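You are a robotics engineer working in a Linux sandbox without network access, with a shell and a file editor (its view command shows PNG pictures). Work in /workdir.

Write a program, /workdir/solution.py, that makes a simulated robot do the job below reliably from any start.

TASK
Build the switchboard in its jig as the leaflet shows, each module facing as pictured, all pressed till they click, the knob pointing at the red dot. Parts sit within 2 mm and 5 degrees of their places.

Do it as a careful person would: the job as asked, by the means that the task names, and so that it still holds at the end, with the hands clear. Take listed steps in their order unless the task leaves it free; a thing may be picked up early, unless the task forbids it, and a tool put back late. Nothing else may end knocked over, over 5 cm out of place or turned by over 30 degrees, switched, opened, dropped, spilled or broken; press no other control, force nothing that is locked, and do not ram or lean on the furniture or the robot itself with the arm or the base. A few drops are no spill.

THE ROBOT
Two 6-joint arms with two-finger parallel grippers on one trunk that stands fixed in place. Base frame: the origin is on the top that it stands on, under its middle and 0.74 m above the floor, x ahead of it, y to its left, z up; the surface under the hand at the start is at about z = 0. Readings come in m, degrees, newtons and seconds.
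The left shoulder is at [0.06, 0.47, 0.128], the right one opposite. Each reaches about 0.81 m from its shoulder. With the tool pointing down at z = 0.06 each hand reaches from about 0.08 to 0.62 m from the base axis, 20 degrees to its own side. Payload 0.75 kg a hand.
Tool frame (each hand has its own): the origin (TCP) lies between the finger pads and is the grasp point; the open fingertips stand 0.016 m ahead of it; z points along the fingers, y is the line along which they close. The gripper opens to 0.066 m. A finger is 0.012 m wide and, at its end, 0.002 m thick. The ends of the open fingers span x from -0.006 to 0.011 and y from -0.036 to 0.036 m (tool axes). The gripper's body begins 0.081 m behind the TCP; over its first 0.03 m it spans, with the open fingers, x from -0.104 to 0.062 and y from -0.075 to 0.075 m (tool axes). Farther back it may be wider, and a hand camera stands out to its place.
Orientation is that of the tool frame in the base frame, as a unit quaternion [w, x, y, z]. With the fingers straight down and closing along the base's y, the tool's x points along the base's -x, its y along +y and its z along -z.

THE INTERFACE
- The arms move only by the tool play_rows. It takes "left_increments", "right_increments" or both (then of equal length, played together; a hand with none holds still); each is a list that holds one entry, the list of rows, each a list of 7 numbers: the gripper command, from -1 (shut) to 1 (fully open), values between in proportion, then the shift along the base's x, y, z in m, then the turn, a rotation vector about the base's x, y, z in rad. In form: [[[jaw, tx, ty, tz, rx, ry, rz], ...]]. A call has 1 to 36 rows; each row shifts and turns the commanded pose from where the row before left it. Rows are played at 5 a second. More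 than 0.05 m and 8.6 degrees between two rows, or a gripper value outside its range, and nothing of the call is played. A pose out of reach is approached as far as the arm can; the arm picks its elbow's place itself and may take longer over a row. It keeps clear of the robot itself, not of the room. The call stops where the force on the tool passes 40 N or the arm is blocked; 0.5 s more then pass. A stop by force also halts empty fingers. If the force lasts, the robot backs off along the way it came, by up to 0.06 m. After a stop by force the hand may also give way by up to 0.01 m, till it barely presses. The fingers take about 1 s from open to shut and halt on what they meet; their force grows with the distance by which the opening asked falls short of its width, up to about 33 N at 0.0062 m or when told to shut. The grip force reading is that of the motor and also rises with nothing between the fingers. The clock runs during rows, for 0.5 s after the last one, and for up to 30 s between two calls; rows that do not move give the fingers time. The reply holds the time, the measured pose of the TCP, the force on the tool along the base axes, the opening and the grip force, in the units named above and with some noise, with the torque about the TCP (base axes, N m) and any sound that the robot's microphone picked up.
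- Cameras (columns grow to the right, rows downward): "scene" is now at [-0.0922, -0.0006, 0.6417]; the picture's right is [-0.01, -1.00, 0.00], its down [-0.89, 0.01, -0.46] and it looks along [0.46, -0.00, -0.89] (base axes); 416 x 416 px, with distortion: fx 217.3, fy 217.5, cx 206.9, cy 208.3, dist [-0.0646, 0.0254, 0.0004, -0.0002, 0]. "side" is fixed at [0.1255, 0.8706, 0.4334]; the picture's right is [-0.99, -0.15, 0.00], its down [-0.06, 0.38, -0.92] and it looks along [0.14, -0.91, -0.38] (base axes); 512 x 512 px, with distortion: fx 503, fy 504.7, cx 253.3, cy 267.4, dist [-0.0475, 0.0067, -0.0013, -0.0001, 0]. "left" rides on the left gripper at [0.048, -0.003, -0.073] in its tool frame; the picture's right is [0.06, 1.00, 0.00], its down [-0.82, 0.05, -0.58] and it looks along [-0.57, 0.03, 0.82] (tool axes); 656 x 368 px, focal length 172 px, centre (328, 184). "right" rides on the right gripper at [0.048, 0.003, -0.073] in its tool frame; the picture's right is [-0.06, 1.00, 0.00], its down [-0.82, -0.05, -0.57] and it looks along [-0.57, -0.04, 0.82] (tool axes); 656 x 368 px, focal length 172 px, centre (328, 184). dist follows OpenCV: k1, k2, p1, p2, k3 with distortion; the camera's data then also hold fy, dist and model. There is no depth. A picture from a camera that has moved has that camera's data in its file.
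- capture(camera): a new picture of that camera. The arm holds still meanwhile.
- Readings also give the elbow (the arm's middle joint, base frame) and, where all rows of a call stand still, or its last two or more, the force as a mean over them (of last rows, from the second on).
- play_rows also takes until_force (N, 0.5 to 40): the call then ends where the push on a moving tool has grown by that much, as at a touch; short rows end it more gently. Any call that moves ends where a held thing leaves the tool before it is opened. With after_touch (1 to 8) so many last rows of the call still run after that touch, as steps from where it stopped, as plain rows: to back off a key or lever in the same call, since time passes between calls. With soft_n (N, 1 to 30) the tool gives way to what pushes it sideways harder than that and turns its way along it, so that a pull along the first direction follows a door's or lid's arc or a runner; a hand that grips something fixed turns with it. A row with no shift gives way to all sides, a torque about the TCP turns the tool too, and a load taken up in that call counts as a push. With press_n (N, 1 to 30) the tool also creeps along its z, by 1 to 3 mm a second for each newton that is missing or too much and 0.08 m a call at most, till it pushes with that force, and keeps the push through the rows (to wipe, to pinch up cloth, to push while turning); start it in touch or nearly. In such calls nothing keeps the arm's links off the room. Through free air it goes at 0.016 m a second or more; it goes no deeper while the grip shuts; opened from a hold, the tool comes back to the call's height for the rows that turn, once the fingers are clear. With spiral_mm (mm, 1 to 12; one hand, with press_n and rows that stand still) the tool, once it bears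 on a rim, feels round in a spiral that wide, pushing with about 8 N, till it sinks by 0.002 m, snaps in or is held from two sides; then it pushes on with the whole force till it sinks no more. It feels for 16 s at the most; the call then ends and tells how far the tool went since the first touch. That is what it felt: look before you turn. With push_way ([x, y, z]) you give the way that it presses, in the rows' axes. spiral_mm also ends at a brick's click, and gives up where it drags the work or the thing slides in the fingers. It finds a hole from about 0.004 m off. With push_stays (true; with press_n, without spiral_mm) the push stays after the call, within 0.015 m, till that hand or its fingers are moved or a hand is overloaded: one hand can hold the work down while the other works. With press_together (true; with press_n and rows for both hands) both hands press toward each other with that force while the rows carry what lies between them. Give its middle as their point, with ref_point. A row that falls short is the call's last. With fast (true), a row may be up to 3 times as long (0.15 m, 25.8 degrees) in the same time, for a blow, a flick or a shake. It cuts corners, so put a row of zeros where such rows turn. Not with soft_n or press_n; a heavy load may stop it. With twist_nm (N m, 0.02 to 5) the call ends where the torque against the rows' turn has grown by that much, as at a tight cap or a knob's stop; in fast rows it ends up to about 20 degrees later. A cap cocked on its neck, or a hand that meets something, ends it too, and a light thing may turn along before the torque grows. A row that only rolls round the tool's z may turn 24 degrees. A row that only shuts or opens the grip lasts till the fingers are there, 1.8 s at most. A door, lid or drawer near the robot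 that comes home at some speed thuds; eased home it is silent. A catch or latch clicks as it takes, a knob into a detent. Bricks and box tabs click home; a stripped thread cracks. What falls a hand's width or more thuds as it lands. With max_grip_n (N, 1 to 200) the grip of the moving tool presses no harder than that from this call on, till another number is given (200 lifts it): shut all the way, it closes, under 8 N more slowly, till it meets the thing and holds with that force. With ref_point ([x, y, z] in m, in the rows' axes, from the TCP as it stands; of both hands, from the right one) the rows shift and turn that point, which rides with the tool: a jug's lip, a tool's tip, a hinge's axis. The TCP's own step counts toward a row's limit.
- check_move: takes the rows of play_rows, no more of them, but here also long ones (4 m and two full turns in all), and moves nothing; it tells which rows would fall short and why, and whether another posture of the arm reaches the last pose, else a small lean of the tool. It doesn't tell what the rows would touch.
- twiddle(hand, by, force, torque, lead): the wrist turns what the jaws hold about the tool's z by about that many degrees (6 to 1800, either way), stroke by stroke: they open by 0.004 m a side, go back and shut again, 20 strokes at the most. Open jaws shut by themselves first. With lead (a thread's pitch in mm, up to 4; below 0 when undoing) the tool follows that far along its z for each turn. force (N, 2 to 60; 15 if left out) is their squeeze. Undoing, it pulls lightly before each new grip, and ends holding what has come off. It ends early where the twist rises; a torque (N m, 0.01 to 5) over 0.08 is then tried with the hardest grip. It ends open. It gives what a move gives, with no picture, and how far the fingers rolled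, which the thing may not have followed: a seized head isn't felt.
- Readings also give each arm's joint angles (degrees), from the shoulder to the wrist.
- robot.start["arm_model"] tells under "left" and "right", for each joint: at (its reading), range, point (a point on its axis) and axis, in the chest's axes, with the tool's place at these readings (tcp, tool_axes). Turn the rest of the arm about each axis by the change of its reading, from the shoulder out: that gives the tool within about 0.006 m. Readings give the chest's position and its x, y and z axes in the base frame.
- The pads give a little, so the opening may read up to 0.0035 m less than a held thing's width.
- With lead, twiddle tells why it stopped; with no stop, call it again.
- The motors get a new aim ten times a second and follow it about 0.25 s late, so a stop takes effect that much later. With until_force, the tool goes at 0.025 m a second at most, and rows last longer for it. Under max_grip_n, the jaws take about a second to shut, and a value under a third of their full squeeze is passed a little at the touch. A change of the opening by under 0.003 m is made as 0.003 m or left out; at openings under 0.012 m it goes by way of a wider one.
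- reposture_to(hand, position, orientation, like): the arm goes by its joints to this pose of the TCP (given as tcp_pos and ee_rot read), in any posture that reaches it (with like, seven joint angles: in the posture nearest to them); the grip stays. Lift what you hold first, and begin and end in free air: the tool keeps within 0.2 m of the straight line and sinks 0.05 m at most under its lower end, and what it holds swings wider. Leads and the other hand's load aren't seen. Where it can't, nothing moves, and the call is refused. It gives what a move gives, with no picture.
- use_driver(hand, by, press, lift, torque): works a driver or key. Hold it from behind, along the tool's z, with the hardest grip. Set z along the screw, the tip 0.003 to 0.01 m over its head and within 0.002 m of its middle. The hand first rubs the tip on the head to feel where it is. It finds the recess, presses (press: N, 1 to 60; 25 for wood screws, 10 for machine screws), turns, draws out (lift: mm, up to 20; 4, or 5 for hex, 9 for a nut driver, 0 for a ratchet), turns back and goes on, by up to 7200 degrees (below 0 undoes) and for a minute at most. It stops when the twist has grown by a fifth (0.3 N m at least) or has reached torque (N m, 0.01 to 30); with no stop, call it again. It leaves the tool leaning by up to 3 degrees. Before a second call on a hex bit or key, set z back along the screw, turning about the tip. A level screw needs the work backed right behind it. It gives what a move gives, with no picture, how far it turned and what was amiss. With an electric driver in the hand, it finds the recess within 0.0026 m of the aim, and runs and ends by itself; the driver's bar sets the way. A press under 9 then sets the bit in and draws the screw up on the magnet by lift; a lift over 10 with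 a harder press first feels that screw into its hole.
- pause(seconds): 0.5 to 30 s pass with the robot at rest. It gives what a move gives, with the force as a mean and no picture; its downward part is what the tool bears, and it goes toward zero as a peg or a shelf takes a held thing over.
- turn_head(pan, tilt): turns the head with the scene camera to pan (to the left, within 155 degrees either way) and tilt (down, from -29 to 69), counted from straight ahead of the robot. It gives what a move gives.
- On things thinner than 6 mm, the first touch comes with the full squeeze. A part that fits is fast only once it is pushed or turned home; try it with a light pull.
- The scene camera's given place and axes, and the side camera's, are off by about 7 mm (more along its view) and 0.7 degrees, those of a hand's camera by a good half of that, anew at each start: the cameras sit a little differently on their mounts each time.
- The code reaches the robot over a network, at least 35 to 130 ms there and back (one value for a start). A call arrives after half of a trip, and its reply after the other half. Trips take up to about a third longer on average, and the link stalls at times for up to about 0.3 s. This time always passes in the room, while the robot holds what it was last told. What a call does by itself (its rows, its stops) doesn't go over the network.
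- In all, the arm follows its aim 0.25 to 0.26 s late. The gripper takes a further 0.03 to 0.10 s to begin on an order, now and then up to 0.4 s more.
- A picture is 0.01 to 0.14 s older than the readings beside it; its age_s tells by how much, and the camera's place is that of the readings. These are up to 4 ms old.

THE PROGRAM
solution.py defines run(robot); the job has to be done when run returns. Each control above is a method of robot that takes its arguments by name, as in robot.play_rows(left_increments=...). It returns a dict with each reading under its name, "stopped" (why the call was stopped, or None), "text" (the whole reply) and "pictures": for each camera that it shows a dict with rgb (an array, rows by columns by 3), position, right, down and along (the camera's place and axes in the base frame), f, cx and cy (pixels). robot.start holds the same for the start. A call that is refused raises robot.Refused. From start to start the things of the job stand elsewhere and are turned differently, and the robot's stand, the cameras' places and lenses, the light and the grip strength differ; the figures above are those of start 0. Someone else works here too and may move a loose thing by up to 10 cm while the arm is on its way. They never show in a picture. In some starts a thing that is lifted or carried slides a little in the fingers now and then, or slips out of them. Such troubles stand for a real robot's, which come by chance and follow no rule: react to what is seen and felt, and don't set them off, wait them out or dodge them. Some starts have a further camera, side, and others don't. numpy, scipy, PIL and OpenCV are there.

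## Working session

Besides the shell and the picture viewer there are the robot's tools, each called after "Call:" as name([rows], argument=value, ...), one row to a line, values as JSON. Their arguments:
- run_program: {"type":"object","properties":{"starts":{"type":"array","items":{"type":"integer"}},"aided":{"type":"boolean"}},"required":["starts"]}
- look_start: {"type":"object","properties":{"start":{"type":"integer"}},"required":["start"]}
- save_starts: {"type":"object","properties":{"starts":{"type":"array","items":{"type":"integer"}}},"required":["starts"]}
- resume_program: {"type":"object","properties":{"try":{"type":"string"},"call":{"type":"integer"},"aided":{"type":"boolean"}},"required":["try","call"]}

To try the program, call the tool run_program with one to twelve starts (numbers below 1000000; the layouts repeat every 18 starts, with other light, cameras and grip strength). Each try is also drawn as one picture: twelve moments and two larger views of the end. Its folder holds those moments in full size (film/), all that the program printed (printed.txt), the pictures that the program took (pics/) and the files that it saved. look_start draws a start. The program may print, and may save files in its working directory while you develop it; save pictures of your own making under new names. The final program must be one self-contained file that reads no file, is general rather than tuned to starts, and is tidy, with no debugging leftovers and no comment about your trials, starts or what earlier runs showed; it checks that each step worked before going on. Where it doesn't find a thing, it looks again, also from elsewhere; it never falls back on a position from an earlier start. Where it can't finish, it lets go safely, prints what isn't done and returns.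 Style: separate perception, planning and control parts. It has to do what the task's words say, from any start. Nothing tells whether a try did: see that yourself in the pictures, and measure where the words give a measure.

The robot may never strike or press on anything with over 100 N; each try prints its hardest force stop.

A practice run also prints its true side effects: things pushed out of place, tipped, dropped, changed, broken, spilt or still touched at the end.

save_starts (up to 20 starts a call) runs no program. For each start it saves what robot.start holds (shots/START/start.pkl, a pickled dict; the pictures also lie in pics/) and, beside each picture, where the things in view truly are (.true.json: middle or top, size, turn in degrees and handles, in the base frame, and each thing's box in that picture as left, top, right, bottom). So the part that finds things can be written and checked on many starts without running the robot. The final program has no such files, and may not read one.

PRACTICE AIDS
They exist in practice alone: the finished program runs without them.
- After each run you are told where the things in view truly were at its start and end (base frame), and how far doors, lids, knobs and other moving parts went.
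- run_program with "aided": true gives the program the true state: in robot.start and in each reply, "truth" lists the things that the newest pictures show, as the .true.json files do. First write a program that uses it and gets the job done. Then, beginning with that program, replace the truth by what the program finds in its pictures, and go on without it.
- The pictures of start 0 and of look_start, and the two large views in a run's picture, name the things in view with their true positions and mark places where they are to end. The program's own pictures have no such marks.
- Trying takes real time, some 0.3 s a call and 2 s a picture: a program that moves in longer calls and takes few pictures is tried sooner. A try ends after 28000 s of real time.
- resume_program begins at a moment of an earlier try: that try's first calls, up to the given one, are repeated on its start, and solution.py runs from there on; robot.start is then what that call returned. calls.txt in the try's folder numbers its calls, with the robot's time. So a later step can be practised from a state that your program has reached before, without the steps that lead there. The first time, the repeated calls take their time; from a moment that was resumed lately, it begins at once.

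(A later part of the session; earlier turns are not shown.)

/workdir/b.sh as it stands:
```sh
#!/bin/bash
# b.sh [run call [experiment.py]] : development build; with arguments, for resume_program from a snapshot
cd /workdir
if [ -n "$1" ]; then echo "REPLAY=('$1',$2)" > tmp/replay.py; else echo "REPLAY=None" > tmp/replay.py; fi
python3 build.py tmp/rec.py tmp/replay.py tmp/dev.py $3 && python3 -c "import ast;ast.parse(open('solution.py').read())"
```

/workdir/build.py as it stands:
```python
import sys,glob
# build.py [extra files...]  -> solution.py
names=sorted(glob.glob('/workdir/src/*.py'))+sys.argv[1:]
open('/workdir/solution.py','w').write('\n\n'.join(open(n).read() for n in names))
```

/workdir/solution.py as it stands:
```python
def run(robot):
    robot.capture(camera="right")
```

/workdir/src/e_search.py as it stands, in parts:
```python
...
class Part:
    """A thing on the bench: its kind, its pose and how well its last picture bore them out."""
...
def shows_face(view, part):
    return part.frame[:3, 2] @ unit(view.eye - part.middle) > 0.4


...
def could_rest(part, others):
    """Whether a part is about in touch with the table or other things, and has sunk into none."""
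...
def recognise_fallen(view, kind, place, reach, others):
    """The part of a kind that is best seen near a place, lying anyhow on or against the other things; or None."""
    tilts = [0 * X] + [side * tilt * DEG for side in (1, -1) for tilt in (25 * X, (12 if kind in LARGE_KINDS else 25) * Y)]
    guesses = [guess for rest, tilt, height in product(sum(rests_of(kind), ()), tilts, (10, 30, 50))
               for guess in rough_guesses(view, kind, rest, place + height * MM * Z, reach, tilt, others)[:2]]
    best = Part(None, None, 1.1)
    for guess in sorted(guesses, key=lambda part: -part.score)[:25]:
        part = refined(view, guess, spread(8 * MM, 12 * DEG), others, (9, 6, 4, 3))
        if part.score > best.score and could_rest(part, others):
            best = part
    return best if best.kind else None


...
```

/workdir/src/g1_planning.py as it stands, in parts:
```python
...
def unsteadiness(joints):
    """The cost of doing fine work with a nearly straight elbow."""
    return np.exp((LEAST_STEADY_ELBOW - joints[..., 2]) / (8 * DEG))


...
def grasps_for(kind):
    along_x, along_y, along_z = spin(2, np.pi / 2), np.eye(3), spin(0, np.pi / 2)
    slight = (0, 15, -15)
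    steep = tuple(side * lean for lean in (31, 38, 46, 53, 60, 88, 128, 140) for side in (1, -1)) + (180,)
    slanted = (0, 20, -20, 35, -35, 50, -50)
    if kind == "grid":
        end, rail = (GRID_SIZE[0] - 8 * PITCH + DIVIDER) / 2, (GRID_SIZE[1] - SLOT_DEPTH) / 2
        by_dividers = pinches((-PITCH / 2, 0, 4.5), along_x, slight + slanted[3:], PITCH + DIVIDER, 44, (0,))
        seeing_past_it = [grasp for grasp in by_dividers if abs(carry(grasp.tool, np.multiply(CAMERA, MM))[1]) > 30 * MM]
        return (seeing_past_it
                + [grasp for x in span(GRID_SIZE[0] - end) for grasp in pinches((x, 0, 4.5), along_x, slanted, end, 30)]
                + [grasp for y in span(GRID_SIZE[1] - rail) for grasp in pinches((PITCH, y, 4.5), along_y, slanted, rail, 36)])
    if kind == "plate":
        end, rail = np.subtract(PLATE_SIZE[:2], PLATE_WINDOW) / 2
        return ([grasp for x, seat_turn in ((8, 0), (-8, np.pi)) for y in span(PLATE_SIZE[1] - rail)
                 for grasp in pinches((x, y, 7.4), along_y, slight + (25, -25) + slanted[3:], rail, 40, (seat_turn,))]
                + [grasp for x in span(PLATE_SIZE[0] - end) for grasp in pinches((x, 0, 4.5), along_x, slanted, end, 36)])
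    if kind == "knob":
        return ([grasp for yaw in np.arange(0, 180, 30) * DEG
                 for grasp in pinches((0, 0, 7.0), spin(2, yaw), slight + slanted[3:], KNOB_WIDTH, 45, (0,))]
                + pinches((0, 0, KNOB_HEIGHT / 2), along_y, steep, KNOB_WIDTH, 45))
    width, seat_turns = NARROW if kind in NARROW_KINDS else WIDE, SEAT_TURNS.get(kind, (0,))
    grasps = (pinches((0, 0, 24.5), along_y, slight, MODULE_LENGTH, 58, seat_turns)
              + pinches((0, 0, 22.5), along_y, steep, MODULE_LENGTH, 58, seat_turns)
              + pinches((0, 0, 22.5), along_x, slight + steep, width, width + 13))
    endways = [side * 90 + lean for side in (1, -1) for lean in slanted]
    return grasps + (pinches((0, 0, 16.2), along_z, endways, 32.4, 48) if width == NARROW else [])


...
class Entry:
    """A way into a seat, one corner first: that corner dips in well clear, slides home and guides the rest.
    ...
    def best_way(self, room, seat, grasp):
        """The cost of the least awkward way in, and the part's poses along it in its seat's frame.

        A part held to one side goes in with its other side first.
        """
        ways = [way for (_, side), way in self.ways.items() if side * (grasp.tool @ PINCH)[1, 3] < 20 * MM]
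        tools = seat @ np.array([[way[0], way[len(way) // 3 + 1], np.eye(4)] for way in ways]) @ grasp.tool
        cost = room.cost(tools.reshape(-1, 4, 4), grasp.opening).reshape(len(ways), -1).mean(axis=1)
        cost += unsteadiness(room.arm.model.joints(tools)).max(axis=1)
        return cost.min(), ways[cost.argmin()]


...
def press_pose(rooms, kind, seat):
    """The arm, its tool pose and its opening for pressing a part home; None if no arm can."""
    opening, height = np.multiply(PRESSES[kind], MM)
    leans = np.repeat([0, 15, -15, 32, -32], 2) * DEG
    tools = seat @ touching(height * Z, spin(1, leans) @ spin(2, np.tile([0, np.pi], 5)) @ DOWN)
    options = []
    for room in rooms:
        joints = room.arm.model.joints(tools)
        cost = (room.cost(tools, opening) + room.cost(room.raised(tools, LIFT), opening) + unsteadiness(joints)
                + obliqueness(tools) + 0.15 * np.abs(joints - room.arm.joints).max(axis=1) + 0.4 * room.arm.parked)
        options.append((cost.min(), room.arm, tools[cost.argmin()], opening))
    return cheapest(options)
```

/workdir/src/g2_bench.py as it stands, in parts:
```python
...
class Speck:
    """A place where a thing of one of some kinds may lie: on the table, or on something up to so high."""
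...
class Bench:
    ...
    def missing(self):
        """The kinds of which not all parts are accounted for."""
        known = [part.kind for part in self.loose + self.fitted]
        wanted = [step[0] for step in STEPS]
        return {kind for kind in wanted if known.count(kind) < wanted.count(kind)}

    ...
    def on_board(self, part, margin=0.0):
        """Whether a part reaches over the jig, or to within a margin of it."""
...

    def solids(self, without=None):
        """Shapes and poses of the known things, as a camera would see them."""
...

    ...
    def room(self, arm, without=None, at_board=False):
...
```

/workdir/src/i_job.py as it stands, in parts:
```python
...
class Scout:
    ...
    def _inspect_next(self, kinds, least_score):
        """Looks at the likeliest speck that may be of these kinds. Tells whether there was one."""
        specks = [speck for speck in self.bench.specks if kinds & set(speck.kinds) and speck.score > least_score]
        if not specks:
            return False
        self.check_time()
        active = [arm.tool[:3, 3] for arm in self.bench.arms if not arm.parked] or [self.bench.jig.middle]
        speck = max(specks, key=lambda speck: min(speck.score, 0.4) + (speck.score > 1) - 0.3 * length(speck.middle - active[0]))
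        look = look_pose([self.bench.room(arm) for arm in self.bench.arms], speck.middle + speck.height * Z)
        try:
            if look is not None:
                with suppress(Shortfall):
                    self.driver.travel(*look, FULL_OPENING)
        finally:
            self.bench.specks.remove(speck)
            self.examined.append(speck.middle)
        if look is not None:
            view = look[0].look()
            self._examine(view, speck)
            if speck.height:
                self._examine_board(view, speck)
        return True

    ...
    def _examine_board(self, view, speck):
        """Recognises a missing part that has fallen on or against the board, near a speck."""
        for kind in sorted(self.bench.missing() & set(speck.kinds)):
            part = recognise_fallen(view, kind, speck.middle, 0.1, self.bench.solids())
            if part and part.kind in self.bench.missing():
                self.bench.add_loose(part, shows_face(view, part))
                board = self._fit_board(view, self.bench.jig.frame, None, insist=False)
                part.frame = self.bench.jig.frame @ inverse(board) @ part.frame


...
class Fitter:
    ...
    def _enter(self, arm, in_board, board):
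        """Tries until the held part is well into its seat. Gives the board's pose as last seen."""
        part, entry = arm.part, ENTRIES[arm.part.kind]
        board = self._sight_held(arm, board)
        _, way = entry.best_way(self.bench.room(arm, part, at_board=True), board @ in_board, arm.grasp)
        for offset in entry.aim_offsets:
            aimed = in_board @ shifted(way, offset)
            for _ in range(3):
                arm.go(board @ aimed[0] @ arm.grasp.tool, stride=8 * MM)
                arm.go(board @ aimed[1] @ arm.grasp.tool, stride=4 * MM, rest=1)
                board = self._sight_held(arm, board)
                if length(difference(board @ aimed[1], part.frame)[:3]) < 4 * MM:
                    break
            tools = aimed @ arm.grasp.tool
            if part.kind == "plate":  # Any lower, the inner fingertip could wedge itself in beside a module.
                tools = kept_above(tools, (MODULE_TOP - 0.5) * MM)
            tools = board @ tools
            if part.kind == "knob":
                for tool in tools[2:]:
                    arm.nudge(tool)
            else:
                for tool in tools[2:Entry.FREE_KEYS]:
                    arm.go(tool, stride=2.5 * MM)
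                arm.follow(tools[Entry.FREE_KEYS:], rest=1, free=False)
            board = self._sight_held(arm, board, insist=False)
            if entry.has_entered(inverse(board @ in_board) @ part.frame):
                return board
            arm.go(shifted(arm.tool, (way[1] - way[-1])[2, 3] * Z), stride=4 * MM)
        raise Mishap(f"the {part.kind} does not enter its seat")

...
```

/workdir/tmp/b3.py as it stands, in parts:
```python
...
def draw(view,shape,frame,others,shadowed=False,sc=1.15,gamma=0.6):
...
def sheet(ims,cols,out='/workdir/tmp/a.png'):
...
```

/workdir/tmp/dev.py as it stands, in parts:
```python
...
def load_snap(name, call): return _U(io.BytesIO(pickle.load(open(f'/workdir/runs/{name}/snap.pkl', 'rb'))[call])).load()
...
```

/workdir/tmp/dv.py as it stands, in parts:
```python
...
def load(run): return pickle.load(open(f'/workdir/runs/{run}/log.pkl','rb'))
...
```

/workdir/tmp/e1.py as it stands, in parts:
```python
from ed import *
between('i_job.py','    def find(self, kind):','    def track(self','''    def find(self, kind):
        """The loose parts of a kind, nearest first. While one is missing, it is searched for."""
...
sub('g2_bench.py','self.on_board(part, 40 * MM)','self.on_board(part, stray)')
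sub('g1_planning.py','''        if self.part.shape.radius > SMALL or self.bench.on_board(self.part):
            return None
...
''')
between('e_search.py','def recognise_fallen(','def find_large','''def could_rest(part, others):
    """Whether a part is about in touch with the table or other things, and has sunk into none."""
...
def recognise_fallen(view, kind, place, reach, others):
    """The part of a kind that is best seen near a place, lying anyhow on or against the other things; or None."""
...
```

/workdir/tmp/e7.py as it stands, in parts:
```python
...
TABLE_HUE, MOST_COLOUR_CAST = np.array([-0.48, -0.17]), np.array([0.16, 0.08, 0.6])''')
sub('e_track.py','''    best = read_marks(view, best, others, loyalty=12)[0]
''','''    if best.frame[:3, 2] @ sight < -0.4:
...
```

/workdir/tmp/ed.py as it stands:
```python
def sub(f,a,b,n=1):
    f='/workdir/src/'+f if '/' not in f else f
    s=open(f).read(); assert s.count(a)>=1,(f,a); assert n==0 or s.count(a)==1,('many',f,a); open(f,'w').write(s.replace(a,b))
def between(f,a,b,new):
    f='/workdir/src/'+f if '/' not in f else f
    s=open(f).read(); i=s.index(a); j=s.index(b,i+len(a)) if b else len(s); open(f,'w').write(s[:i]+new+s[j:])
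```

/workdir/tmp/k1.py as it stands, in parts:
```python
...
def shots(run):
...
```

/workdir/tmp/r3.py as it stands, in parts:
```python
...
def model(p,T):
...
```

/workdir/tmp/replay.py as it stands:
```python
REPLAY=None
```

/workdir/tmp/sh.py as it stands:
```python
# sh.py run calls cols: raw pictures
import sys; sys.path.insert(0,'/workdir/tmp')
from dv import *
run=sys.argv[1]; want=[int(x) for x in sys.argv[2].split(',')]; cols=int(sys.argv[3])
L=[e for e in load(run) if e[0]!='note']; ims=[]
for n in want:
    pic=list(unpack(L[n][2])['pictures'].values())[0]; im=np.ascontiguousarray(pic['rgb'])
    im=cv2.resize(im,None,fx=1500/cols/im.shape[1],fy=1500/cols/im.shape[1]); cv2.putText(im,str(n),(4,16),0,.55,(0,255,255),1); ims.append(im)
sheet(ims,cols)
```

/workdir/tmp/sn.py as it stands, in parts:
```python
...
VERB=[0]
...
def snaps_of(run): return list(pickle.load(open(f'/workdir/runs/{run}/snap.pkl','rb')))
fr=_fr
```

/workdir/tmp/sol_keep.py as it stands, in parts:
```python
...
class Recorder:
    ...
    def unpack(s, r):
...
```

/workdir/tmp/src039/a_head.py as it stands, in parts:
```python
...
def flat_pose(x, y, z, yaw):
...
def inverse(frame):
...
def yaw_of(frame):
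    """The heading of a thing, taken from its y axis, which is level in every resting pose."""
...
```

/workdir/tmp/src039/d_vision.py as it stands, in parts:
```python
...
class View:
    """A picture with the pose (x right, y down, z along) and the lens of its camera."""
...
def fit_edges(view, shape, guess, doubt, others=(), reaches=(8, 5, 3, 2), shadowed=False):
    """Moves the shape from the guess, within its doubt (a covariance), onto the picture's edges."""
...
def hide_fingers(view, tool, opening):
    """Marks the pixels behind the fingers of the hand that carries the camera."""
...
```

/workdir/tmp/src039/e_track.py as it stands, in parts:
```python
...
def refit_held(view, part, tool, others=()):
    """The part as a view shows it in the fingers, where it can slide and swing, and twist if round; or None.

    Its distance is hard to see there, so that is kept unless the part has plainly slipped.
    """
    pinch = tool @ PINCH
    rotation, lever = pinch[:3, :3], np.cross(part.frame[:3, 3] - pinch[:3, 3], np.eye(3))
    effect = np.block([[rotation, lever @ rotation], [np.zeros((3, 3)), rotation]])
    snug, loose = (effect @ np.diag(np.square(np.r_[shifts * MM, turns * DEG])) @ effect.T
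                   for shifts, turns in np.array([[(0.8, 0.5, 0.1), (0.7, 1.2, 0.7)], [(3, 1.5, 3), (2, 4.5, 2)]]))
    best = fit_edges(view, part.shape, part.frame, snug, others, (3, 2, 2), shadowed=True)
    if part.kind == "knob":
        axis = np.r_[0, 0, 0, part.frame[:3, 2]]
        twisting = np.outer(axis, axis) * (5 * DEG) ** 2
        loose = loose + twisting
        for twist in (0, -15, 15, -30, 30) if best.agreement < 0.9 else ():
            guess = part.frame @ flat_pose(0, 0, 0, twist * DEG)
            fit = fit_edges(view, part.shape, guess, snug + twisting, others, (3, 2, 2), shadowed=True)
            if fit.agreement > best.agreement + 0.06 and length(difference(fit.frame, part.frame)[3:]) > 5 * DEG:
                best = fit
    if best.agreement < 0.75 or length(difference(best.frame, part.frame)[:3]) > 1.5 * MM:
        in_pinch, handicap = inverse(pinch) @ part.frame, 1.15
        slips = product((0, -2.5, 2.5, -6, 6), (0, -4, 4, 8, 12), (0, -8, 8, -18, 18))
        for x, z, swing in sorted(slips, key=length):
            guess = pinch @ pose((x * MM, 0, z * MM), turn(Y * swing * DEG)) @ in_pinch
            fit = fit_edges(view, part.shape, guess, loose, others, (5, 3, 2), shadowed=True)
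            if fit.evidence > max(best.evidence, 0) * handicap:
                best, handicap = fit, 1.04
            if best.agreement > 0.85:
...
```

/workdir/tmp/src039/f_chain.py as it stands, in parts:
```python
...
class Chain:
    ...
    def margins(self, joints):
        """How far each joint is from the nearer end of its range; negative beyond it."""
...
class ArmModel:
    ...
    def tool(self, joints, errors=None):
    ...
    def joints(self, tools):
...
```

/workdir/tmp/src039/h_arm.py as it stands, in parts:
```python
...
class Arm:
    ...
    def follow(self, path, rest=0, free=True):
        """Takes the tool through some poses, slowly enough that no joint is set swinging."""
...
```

```bash
cd /workdir/tmp && cat > e2.py <<'EOF'
from ed import *
between('e_track.py','    best = fit_edges(view, part.shape, part.frame, snug, others, (3, 2, 2), shadowed=True)','    if best.agreement < 0.75 or','''    if part.kind == "knob":
        axis = np.r_[0, 0, 0, part.frame[:3, 2]]
        snug, loose = (doubt + np.outer(axis, axis) * (4 * DEG) ** 2 for doubt in (snug, loose))
    best = fit_edges(view, part.shape, part.frame, snug, others, (3, 2, 2), shadowed=True)
    for twist in (-15, 15, -30, 30) if part.kind == "knob" and best.agreement < 0.9 else ():
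        fit = fit_edges(view, part.shape, part.frame @ flat_pose(0, 0, 0, twist * DEG), snug, others, (3, 2, 2), shadowed=True)
        if fit.agreement > best.agreement + 0.06:
            best = fit
''')
sub('g1_planning.py','''    if kind == "knob":
        return ([grasp for yaw in np.arange(0, 180, 30) * DEG
''','''    if kind == "knob":  # The fingers keep off its pointer, so that the camera can read that.
        return ([grasp for yaw in np.arange(50, 131, 20) * DEG
''')
sub('g1_planning.py','''        cost = room.cost(tools.reshape(-1, 4, 4), grasp.opening).reshape(len(ways), -1).mean(axis=1)
        cost += unsteadiness(room.arm.model.joints(tools)).max(axis=1)
        return cost.min(), ways[cost.argmin()]
''','''        joints = room.arm.model.joints(tools)
        cost = room.cost(tools.reshape(-1, 4, 4), grasp.opening).reshape(len(ways), -1).mean(axis=1)
        cost += unsteadiness(joints).max(axis=1)
        leeway = room.arm.chain.margins(joints).min(axis=2).sum(axis=1)
        return cost.min(), ways[np.lexsort((-leeway, cost))[0]]
''')
sub('i_job.py','''                arm.follow(tools[Entry.FREE_KEYS:], rest=1, free=False)
''','''                with suppress(Shortfall):
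                    arm.follow(tools[Entry.FREE_KEYS:], rest=1, free=False)
''')
EOF
python3 e2.py; cat > k3.py <<'EOF'
import sys; sys.path.insert(0,'/workdir/tmp')
import k1
from sn import *
for run in ['043_start100','043_start103','043_start106','043_start107','042_start142']+sorted(r.split('/')[-1] for r in glob.glob('/workdir/runs/039_*')):
    job=load_snap(run,snaps_of(run)[-1]); row=[]; rel=None
    for n,(e,frm,th,last) in list(k1.shots(run).items())[-6:]:
        side,pic=list(k1.unpack(e[2])['pictures'].items())[0]; w=last[side+'_grip_width']
        if w>0.03: rel=None; continue
        arm=job.bench.arms[side=='right']; tool=frm@inverse(arm.mount); v=View(pic,frm); hide_fingers(v,tool,w); f=th[-1][1]
        g=f if rel is None else tool@rel
        r=refit_held(v,Part('knob',g),tool,[(job.bench.board_shape,job.bench.jig.frame)])
        rel=inverse(tool)@r.frame
        row.append(f'{np.degrees(yaw_of(inverse(f)@r.frame)):5.1f}({r.score:.2f})')
    if rel is not None: print(run,f'mark {np.degrees(np.arctan2(rel[1,1],rel[0,1])):5.0f}',' '.join(row))
EOF
python3 k3.py
```

```text
043_start100 mark    78  -0.3(0.98)   0.1(0.97)   1.9(0.96)   1.9(0.98)
043_start103 mark  -125  -1.8(0.75)  -0.7(0.96)  -0.2(0.96)  -0.6(0.90)
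043_start106 mark   179  -0.1(0.97)   0.5(0.96)   0.4(0.98)   0.5(0.98)   0.3(0.99)   0.4(0.99)
043_start107 mark     1  -0.8(0.88)  -0.5(0.88)  -0.3(0.93)  -0.4(0.91)  -0.1(0.91)  -0.4(0.89)
042_start142 mark  -178  -0.8(0.96)  -0.4(0.93)  -0.3(0.96)  -0.6(0.99)  -0.5(0.96)  -0.4(0.99)
039_start138 mark   -60   1.9(1.00)  -0.7(1.00)  -0.7(0.95)  -0.8(0.94)
039_start139 mark  -122   0.3(0.97)   0.6(0.97)   0.5(0.90)   0.4(0.95)   0.6(0.95)   0.6(0.95)
039_start140 mark    32  -0.8(0.98)  -0.1(0.98)  -0.3(0.98)  -0.4(0.97)
039_start141 mark   -93   0.1(0.98)   3.8(0.97)   5.9(0.98)   2.3(0.95)
039_start142 mark  -178  -1.5(0.99)  -1.0(0.93)  -0.9(0.95)  -0.9(0.99)
039_start143 mark  -120   0.8(0.99)   0.1(0.89)  -0.1(0.94)   1.2(0.98)   0.9(0.94)   0.3(0.95)
039_start144 mark    -1   0.3(0.95)   0.0(0.94)   0.2(0.97)   0.8(0.81)
039_start145 mark   121  -0.9(0.92)  -0.6(0.95)  -0.5(0.97)  -0.2(0.98)  -0.2(0.99)  -0.0(0.94)
039_start146 mark  -150   0.0(0.85)  -0.2(0.97)  -0.0(0.95)  -0.2(0.97)
039_start147 mark  -150  -0.0(0.93)  -0.1(0.96)   0.0(0.97)   0.1(0.96)
039_start148 mark  -120   0.5(0.99)   0.0(0.98)  -0.3(0.94)  -0.3(0.98)  -0.5(0.99)  -0.2(0.93)
```

```bash
cd /workdir/tmp && python3 - <<'EOF'
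from ed import *
sub('g1_planning.py','np.arange(50, 131, 20) * DEG','np.arange(60, 121, 15) * DEG')
EOF
cd ..; grep -v "step\|sight\|held\|jaw\|bear" runs/043_start101/dbg.txt | awk '/DROPPED/{c++} c>=3' | cut -c1-170 | head -30; cd tmp; python3 sh.py 043_start101 $(grep -m1 -A3 "DROPPED rocker" ../runs/043_start101/dbg.txt >/dev/null; grep "fallen" ../runs/043_start101/dbg.txt | tail -4 | sed 's/#\([0-9]*\) .*/\1/' | uniq | paste -sd,) 2
```

```text
#270 440s DROPPED rocker call [-1, 0.7047512430196372] row 6 tcp [0.2921, 0.0163, 0.176] seat [0.289 0.038 0.022] 0.0
#270 440s !!! MISHAP <run_path>.Mishap: the right arm was stopped ['_persist', '_fit', '_move', 'seat', 'travel', '_drive', 'follow_joints', '_send']
#272 442s examine rocker [0.291 0.027] 2.0
#272 442s    fallen rocker [0.291 0.027] -> None
#274 453s examine rocker [ 0.569 -0.573] 0.12
#274 453s    recognise [ 0.624 -0.593] -> None
#277 460s specks [('ro', 0.57, -0.57, 0.11), ('kn', 0.21, -0.06, 0.1), ('kn', 0.21, -0.02, 0.11)]
#279 464s examine rocker [ 0.569 -0.573] 0.11
#282 469s specks [('kn', 0.35, -0.44, 0.11)]
#284 471s specks [('kn', 0.21, -0.01, 0.17), ('kn', 0.22, -0.07, 0.12)]
#286 475s examine rocker [0.289 0.087] 0.15
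#286 475s    fallen rocker [0.289 0.087] -> None
#288 480s examine rocker [ 0.289 -0.033] 0.15
#288 480s    fallen rocker [ 0.289 -0.033] -> None
#291 490s examine rocker [ 0.381 -0.269] 2.0
#291 490s    recognise [ 0.388 -0.274] -> outlet 1.39 (0.381,-0.268,-0.001) upright y97
#293 493s examine rocker [ 0.35 -0.48] 2.0
#293 493s    recognise [ 0.354 -0.479] -> regulator 1.37 (0.350,-0.479,-0.001) upright y-8
#295 500s examine rocker [0.29 0.03] 0.15
#297 502s examine rocker [ 0.2  -0.09] 0.15
#299 505s examine rocker [ 0.38 -0.09] 0.15
#302 515s examine rocker [0.17 0.12] 0.15
#304 519s examine rocker [0.41 0.12] 0.15
#306 521s examine rocker [0.29 0.21] 0.15
#308 524s examine rocker [0.08 0.  ] 0.15
#310 532s examine rocker [0.5 0. ] 0.15
#313 540s examine rocker [ 0.29 -0.21] 0.15
#313 540s    recognise [ 0.273 -0.2  ] -> None
#316 548s examine rocker [0.14 0.27] 0.15
#318 551s examine rocker [0.44 0.27] 0.15
```

View /workdir/tmp/a.png

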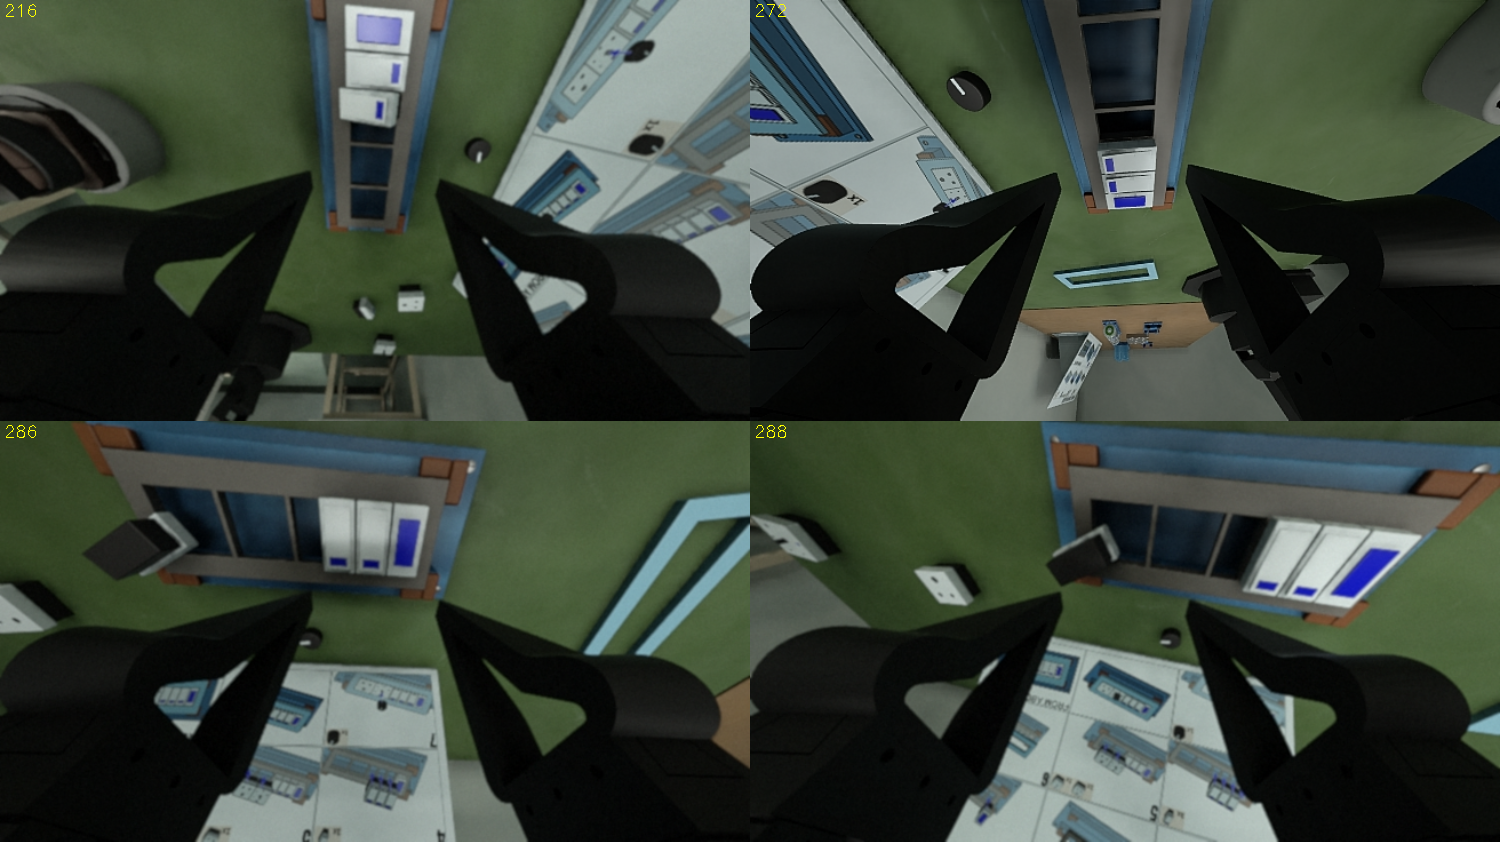

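```bash
cd /workdir/tmp && cat > f1.py <<'EOF'
import sys; sys.path.insert(0,'/workdir/tmp')
import k1,dv
from sn import *
run=sys.argv[1]; kind=sys.argv[2]
def allshots(run):
    n=-1; out={}
    for e in dv.load(run):
        if e[0]!='note':
            n+=1
            if isinstance(e[2],dict) and 'left_grip_width' in e[2]: last=e[2]
            if e[0]=='capture': out[n]=[e,None,[],last]
        elif e[2][0]=='fit' and n in out: out[n][1]=e[2][1]
    return out
S=allshots(run); ims=[]
for a in sys.argv[3:]:
    n,x,y=a.split(','); n=int(n); place=np.array([float(x),float(y),0])
    job=load_snap(run,max(k for k in snaps_of(run) if k<n))
    e,frm,_,last=S[n]; side,pic=list(dv.unpack(e[2])['pictures'].items())[0]
    arm=job.bench.arms[side=='right']; tool=frm@inverse(arm.mount); v=View(pic,frm); hide_fingers(v,tool,last[side+'_grip_width'])
    others=job.bench.solids()
    res=[]
    old=refined
    def spy(view,guess,*a):
        p=old(view,guess,*a); res.append((p,guess)); return p
    globals()['refined']=spy
    t=time.time(); r=recognise_fallen(v,kind,place,0.1,others); globals()['refined']=old
    print(n,r and (r.kind,r.score,fr(r.frame)),f'{time.time()-t:.1f}s')
    res.sort(key=lambda x:-x[0].score)
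    for p,g in res[:5]: print('   ',p.kind,f'{p.score:.2f}',fr(p.frame),could_rest(p,others),f'guess {g.score*1e6:.0f}',fr(g.frame))
    ims.append(dv.draw(v,[res[0][0].solid],1.1))
dv.sheet(ims,2)
EOF
python3 f1.py 043_start101 rocker 286,0.289,0.087 288,0.289,-0.033; cd ..; python3 - <<'EOF'
from PIL import Image
Image.open('/workdir/runs/043_start101/film.png').size
EOF
```

```text
286 None 3.8sTraceback (most recent call last):
  File "/workdir/tmp/f1.py", line 30, in <module>
    ims.append(dv.draw(v,[res[0][0].solid],1.1))
                          ~~~^^^
IndexError: list index out of range
```

View /workdir/tmp/a.png

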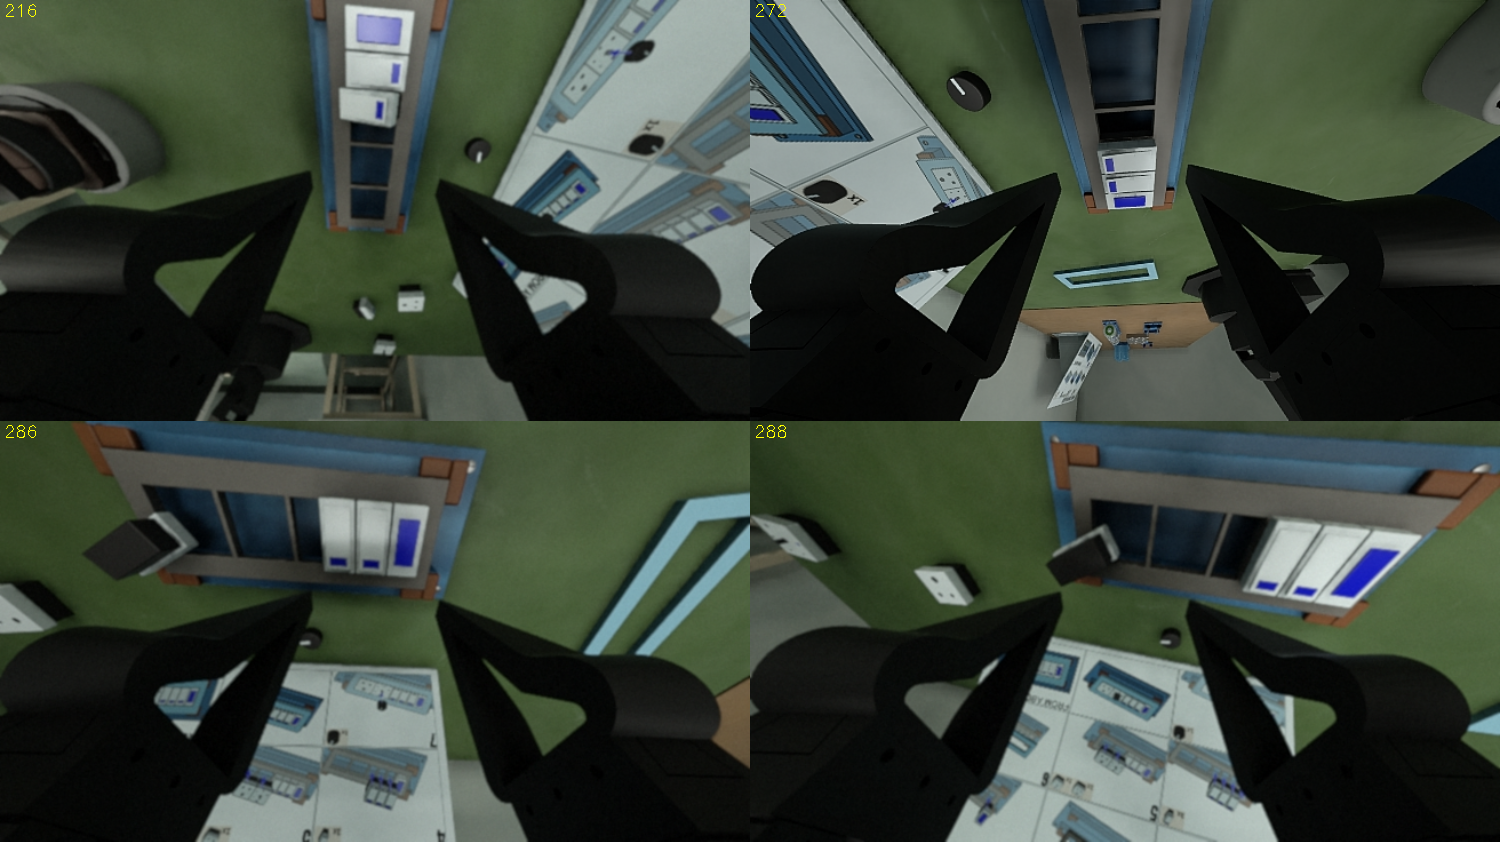

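```bash
cd /workdir/tmp && sed -i "s/globals()\['refined'\]/sys.modules['sn'].refined/g" f1.py && python3 f1.py 043_start101 rocker 286,0.289,0.087 288,0.289,-0.033 286,0.289,-0.05
```

```text
286 None 3.7s
    rocker 1.02 (0.403,0.035,0.078) left side y179 False guess 739 (0.386,0.049,0.059) upright y180
    rocker 0.89 (0.407,0.036,0.068) left side y177 False guess 609 (0.398,0.035,0.054) upright y165
    rocker 0.81 (0.413,0.025,0.060) right side y-40 False guess 776 (0.386,0.035,0.059) upright y-0
    rocker 0.73 (0.406,0.052,0.068) left side y-164 False guess 585 (0.398,0.046,0.054) upright y15
    rocker 0.59 (0.379,0.041,0.065) upright y-9 False guess 862 (0.389,0.049,0.050) upright y-0
288 None 4.2s
    pilot 0.97 (0.303,-0.067,0.068) face down y31 True guess 354 (0.315,-0.084,0.049) face down y30
    pilot 0.97 (0.303,-0.067,0.068) face down y-149 True guess 263 (0.294,-0.056,0.085) face down y180
    pilot 0.97 (0.303,-0.067,0.068) face down y31 True guess 285 (0.294,-0.056,0.085) face down y-0
    pilot 0.97 (0.303,-0.067,0.068) face down y31 True guess 311 (0.305,-0.069,0.069) face down y30
    pilot 0.83 (0.302,-0.065,0.072) face down y29 True guess 336 (0.306,-0.071,0.064) face down y30
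286 None 5.2s
    pilot 1.05 (0.303,-0.072,0.066) face down y30 True guess 1026 (0.306,-0.075,0.064) face down y15
    pilot 1.05 (0.303,-0.072,0.065) face down y30 True guess 934 (0.307,-0.075,0.065) face down y45
    pilot 1.05 (0.303,-0.072,0.065) face down y30 True guess 873 (0.305,-0.063,0.069) face down y15
    pilot 1.04 (0.303,-0.072,0.065) face down y30 True guess 1028 (0.300,-0.064,0.069) face down y30
    pilot 1.04 (0.303,-0.072,0.065) face down y30 True guess 1010 (0.308,-0.074,0.065) face down y30
```

View /workdir/tmp/a.png

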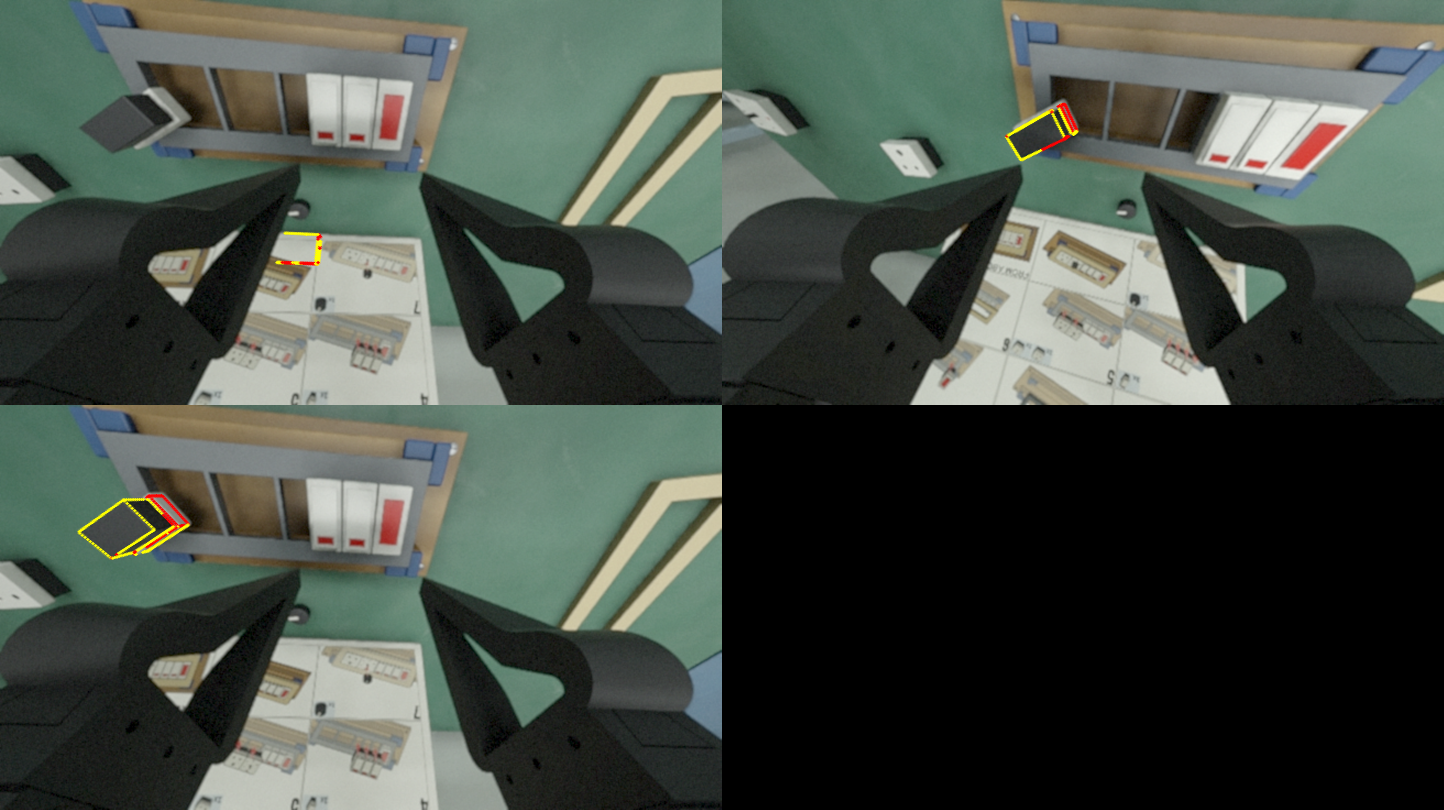

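```bash
cd /workdir/tmp && python3 - <<'EOF'
from ed import *
sub('/workdir/tmp/f1.py',"    for p,g in res[:5]:","    res=[x for x in res if could_rest(x[0],others)] or res\n    for p,g in res[:1]:")
sub('/workdir/tmp/f1.py',"could_rest(p,others),","could_rest(p,others),job.bench.on_board(p,0.01),")
EOF
(python3 f1.py 041_start105 pilot 137,0.447,-0.048 166,0.351,-0.023 168,0.352,-0.143 170,0.244,-0.223; python3 f1.py 041_start105 rocker 477,0.351,-0.023 479,0.352,-0.143 481,0.327,-0.116 532,0.305,-0.123 561,0.351,-0.023;  python3 f1.py 041_start105 outlet 481,0.327,-0.116 565,0.239,-0.223 170,0.244,-0.223 ) > o1.txt 2>&1 &
python3 f1.py 041_start107 pilot 135,0.351,0.163; python3 f1.py 041_start107 knob 1069,0.353,0.054 1120,0.354,0.135 1122,0.354,0.015; python3 f1.py 043_start103 knob 459,0.393,-0.172; python3 f1.py 043_start101 rocker 272,0.291,0.027; python3 f1.py 041_start101 pilot 115,0.283,0.154; wait; cat o1.txt
```

```text
135 None 7.5s
    rocker 0.96 (0.350,0.140,0.052) right side y84 True True guess 836 (0.354,0.129,0.028) left side y-90
1069 ('knob', 1.3386703523952623, '(0.353,0.053,0.050) upright y-85') 7.9s
    knob 1.34 (0.353,0.053,0.050) upright y-85 True True guess 351 (0.353,0.053,0.050) upright y-90
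1120 ('knob', 1.2816037963144624, '(0.354,0.051,0.051) upright y-87') 7.4s
    knob 1.28 (0.354,0.051,0.051) upright y-87 True True guess 349 (0.354,0.060,0.055) upright y-105
1122 ('knob', 1.2776257794811503, '(0.353,0.054,0.050) upright y-88') 7.9s
    knob 1.28 (0.353,0.054,0.050) upright y-88 True True guess 268 (0.353,0.053,0.050) upright y-75
459 None 5.3s
    knob 0.00 (0.315,-0.081,0.030) upright y180 True True guess 0 (0.315,-0.081,0.030) upright y180
272 None 13.0s
    pilot 0.04 (0.398,0.003,0.026) upright y29 True False guess 628 (0.382,0.004,0.059) upright y15
115 None 3.7s
    pilot 0.81 (0.291,0.240,0.030) near end y-141 True False guess 4 (0.295,0.241,0.031) near end y-165
137 None 5.1s
    rocker 0.43 (0.590,-0.109,0.024) upright y90 True False guess 201 (0.553,-0.119,0.058) left side y105
166 ('rocker', 1.1543772659937013, '(0.468,-0.189,0.025) right side y-139') 6.4s
    rocker 1.15 (0.468,-0.189,0.025) right side y-139 True False guess 347 (0.430,-0.139,0.068) left side y60
168 ('rocker', 1.1496337414326825, '(0.472,-0.194,0.020) right side y-141') 7.1s
    rocker 1.15 (0.472,-0.194,0.020) right side y-141 True False guess 743 (0.443,-0.179,0.040) left side y45
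170 None 3.1s
    pilot 0.19 (0.315,-0.141,0.043) left side y-2 True True guess 0 (0.308,-0.133,0.040) left side y-0
477 None 4.1s
    rocker 0.00 (0.280,0.068,0.031) left side y-30 True True guess 0 (0.280,0.068,0.031) left side y-30
479 None 4.4s
    rocker 0.00 (0.284,-0.100,0.034) upright y105 True True guess 0 (0.284,-0.100,0.034) upright y105
481 None 6.6s
    rocker 0.56 (0.262,-0.057,0.037) left side y5 True True guess 4 (0.267,-0.056,0.038) left side y-0
532 ('rocker', 1.2257988457746867, '(0.228,-0.216,0.010) left side y-8') 5.6s
    rocker 1.23 (0.228,-0.216,0.010) left side y-8 True False guess 823 (0.235,-0.210,0.028) left side y-0
561 None 5.9s
    rocker 0.00 (0.293,0.040,0.014) upright y105 True True guess 0 (0.293,0.040,0.014) upright y105
481 None 7.7s
    outlet 0.70 (0.273,-0.031,0.040) far end y102 True True guess 3 (0.270,-0.039,0.038) near end y78
565 None 3.6s
    outlet 0.91 (0.228,-0.219,0.016) right side y169 True False guess 644 (0.234,-0.215,0.028) left side y-15
170 None 2.1s
    outlet 0.26 (0.298,-0.156,0.057) near end y-126 True True guess 1 (0.302,-0.136,0.051) near end y90
```

```bash
cd /workdir/tmp && cat > e3.py <<'EOF'
from ed import *
sub('e_search.py','best = Part(None, None, 1.1)','best = Part(None, None, 0.95)')
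sub('i_job.py','''            if part and part.kind in self.bench.missing():
                self.bench.add_loose''','''            if part and not self.bench.on_board(part, 10 * MM):
                self.bench.specks.append(Speck(part.middle, speck.kinds, 2.0))
            elif part and (part.kind in self.bench.missing() or not shows_face(view, part)):
                self.bench.add_loose''')
EOF
python3 e3.py; cd ..; ./b.sh 043_start104 479; cp -r src tmp/src045
```

```text
(no output)
```

Call:
resume_program(try="043_start104", call=479)

```text
start 104: the program ran to its end; ended at 929 s after 137 calls; force stops 0; side effects: none; picture: runs/045_start104/film.png
truly, at the start (base frame, m): module grid middle [0.39, -0.211, 0.005], turned -15.0 degrees; pilot light middle [0.216, 0.348, 0.011], turned 116.0 degrees; rocker switch middle [0.289, 0.133, 0.011], turned 56.0 degrees; rocker switch middle [0.259, 0.227, 0.011], turned 177.0 degrees; rocker switch middle [0.18, 0.146, 0.011], turned 171.0 degrees; fan regulator middle [-0.006, 0.157, 0.019], turned -142.0 degrees; outlet module middle [0.132, 0.223, 0.015], turned -81.0 degrees; regulator knob middle [0.046, 0.293, 0.007], turned -57.0 degrees; face plate middle [0.131, -0.273, 0.005], turned 163.0 degrees
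truly, at the end (base frame, m): module grid middle [0.162, -0.02, 0.035], turned 90.0 degrees; pilot light middle [0.162, -0.101, 0.038], turned 90.0 degrees; rocker switch middle [0.162, -0.055, 0.039], turned 90.0 degrees; rocker switch middle [0.162, -0.032, 0.039], turned 90.0 degrees; rocker switch middle [0.162, -0.078, 0.039], turned 90.0 degrees; fan regulator middle [0.162, 0.003, 0.041], turned 89.0 degrees; outlet module middle [0.162, 0.049, 0.037], turned 90.0 degrees; regulator knob middle [0.162, 0.003, 0.059], turned 92.0 degrees; face plate middle [0.162, -0.02, 0.045], turned 90.0 degrees
```

```bash
cd /workdir && grep -c MISHAP runs/045_start104/dbg.txt; awk '/PICK .* knob/{f=1} f' runs/045_start104/dbg.txt | cut -c1-150 | grep -v nudge | tail -32; cd tmp; python3 ov.py 045_start104 $(grep "held knob" ../runs/045_start104/dbg.txt | tail -3 | sed 's/#\([0-9]*\) .*/\1/' | paste -sd,) 3 40; cd ..; ./b.sh
```

```text
0
#571 870s PICK left knob (0.074,0.274,0.009) upright y-60 lean 35 w25 
#573 874s    refit knob -> knob 0.99 [-0.3  0.3 -9.2 -0.4 -0.3  0.1]
#575 876s    refit knob -> knob 0.98 [ 0.1 -0.8  0.2 -0.   0.8  2.6]
#577 879s   jaw 0 -> 23.5
#579 881s    held knob -> 1.00 slip [ 0.7  0.2  0.  -0.7  0.2  0.6]
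#579 881s PUT left knob (0.260,0.180,0.000) upright y-30
#587 891s   let go (0.261,0.178,-0.001) upright y-30 [0.9 0.9 8.6]
#588 892s   jaw 45 -> 44.4
#589 894s PICK left knob (0.261,0.178,-0.001) upright y-30 lean 15 w25 
#591 899s    refit knob -> knob 0.98 [ 0.9 -0.9  0.3  0.  -0.2  2. ]
#593 901s    refit knob -> knob 0.98 [ 0.  -1.  -0.6 -1.7 -2.  -2. ]
#595 904s   jaw 0 -> 23.5
#597 906s    held knob -> 0.94 slip [-0.1  0.   0.   0.1  0.5  1.5]
#597 906s SEAT left knob
#599 911s    held knob -> 0.99 slip [-0.1 -0.1  0.   0.5 -0.2  0.2]
#599 911s    sight board [ 0.2 -0.7 -0.2 -0.1  0.  -0.2] part in board [22.6 -0.7 84.1 -0.6 -0.1  0.1]
#600 912s       step 1 to z 82.0 err [-1.5  0.3  1.  -0.1  0.3] [0.1 0.2 1.2]
#601 914s       step 3 to z 73.0 err [0.4 0.3 0.5 0.2 0.2] [ 0.7 -1.1  1.3]
#602 914s    held knob -> 0.99 slip [-0.   0.   0.   0.3 -0.1 -0.1]
#602 914s    sight board [-0.1  0.  -0.  -0.   0.2  0. ] part in board [23.4  0.3 73.5 -0.2  0.3  0. ]
#611 920s    held knob -> 0.97 slip [-0.  -0.1 -0.   0.1  0.1  0.1]
#611 920s    sight board [-0.2 -0.2  0.  -0.2 -0.1  0.1] part in board [23.7 -0.2 54.3  0.4 -1.3  0.1]
#613 923s   pushed [ 0.1  0.4 -0.8  0.2  0.1  0.1] [ 1.8 -1.8 15.7] clicks 3 pops 0
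#613 923s   let go (0.168,0.006,0.051) upright y90 [ 1.8 -1.8 15.7]
#614 924s   jaw 34 -> 32.7
#615 925s SECURED knob
#616 929s END cpu 15s
```

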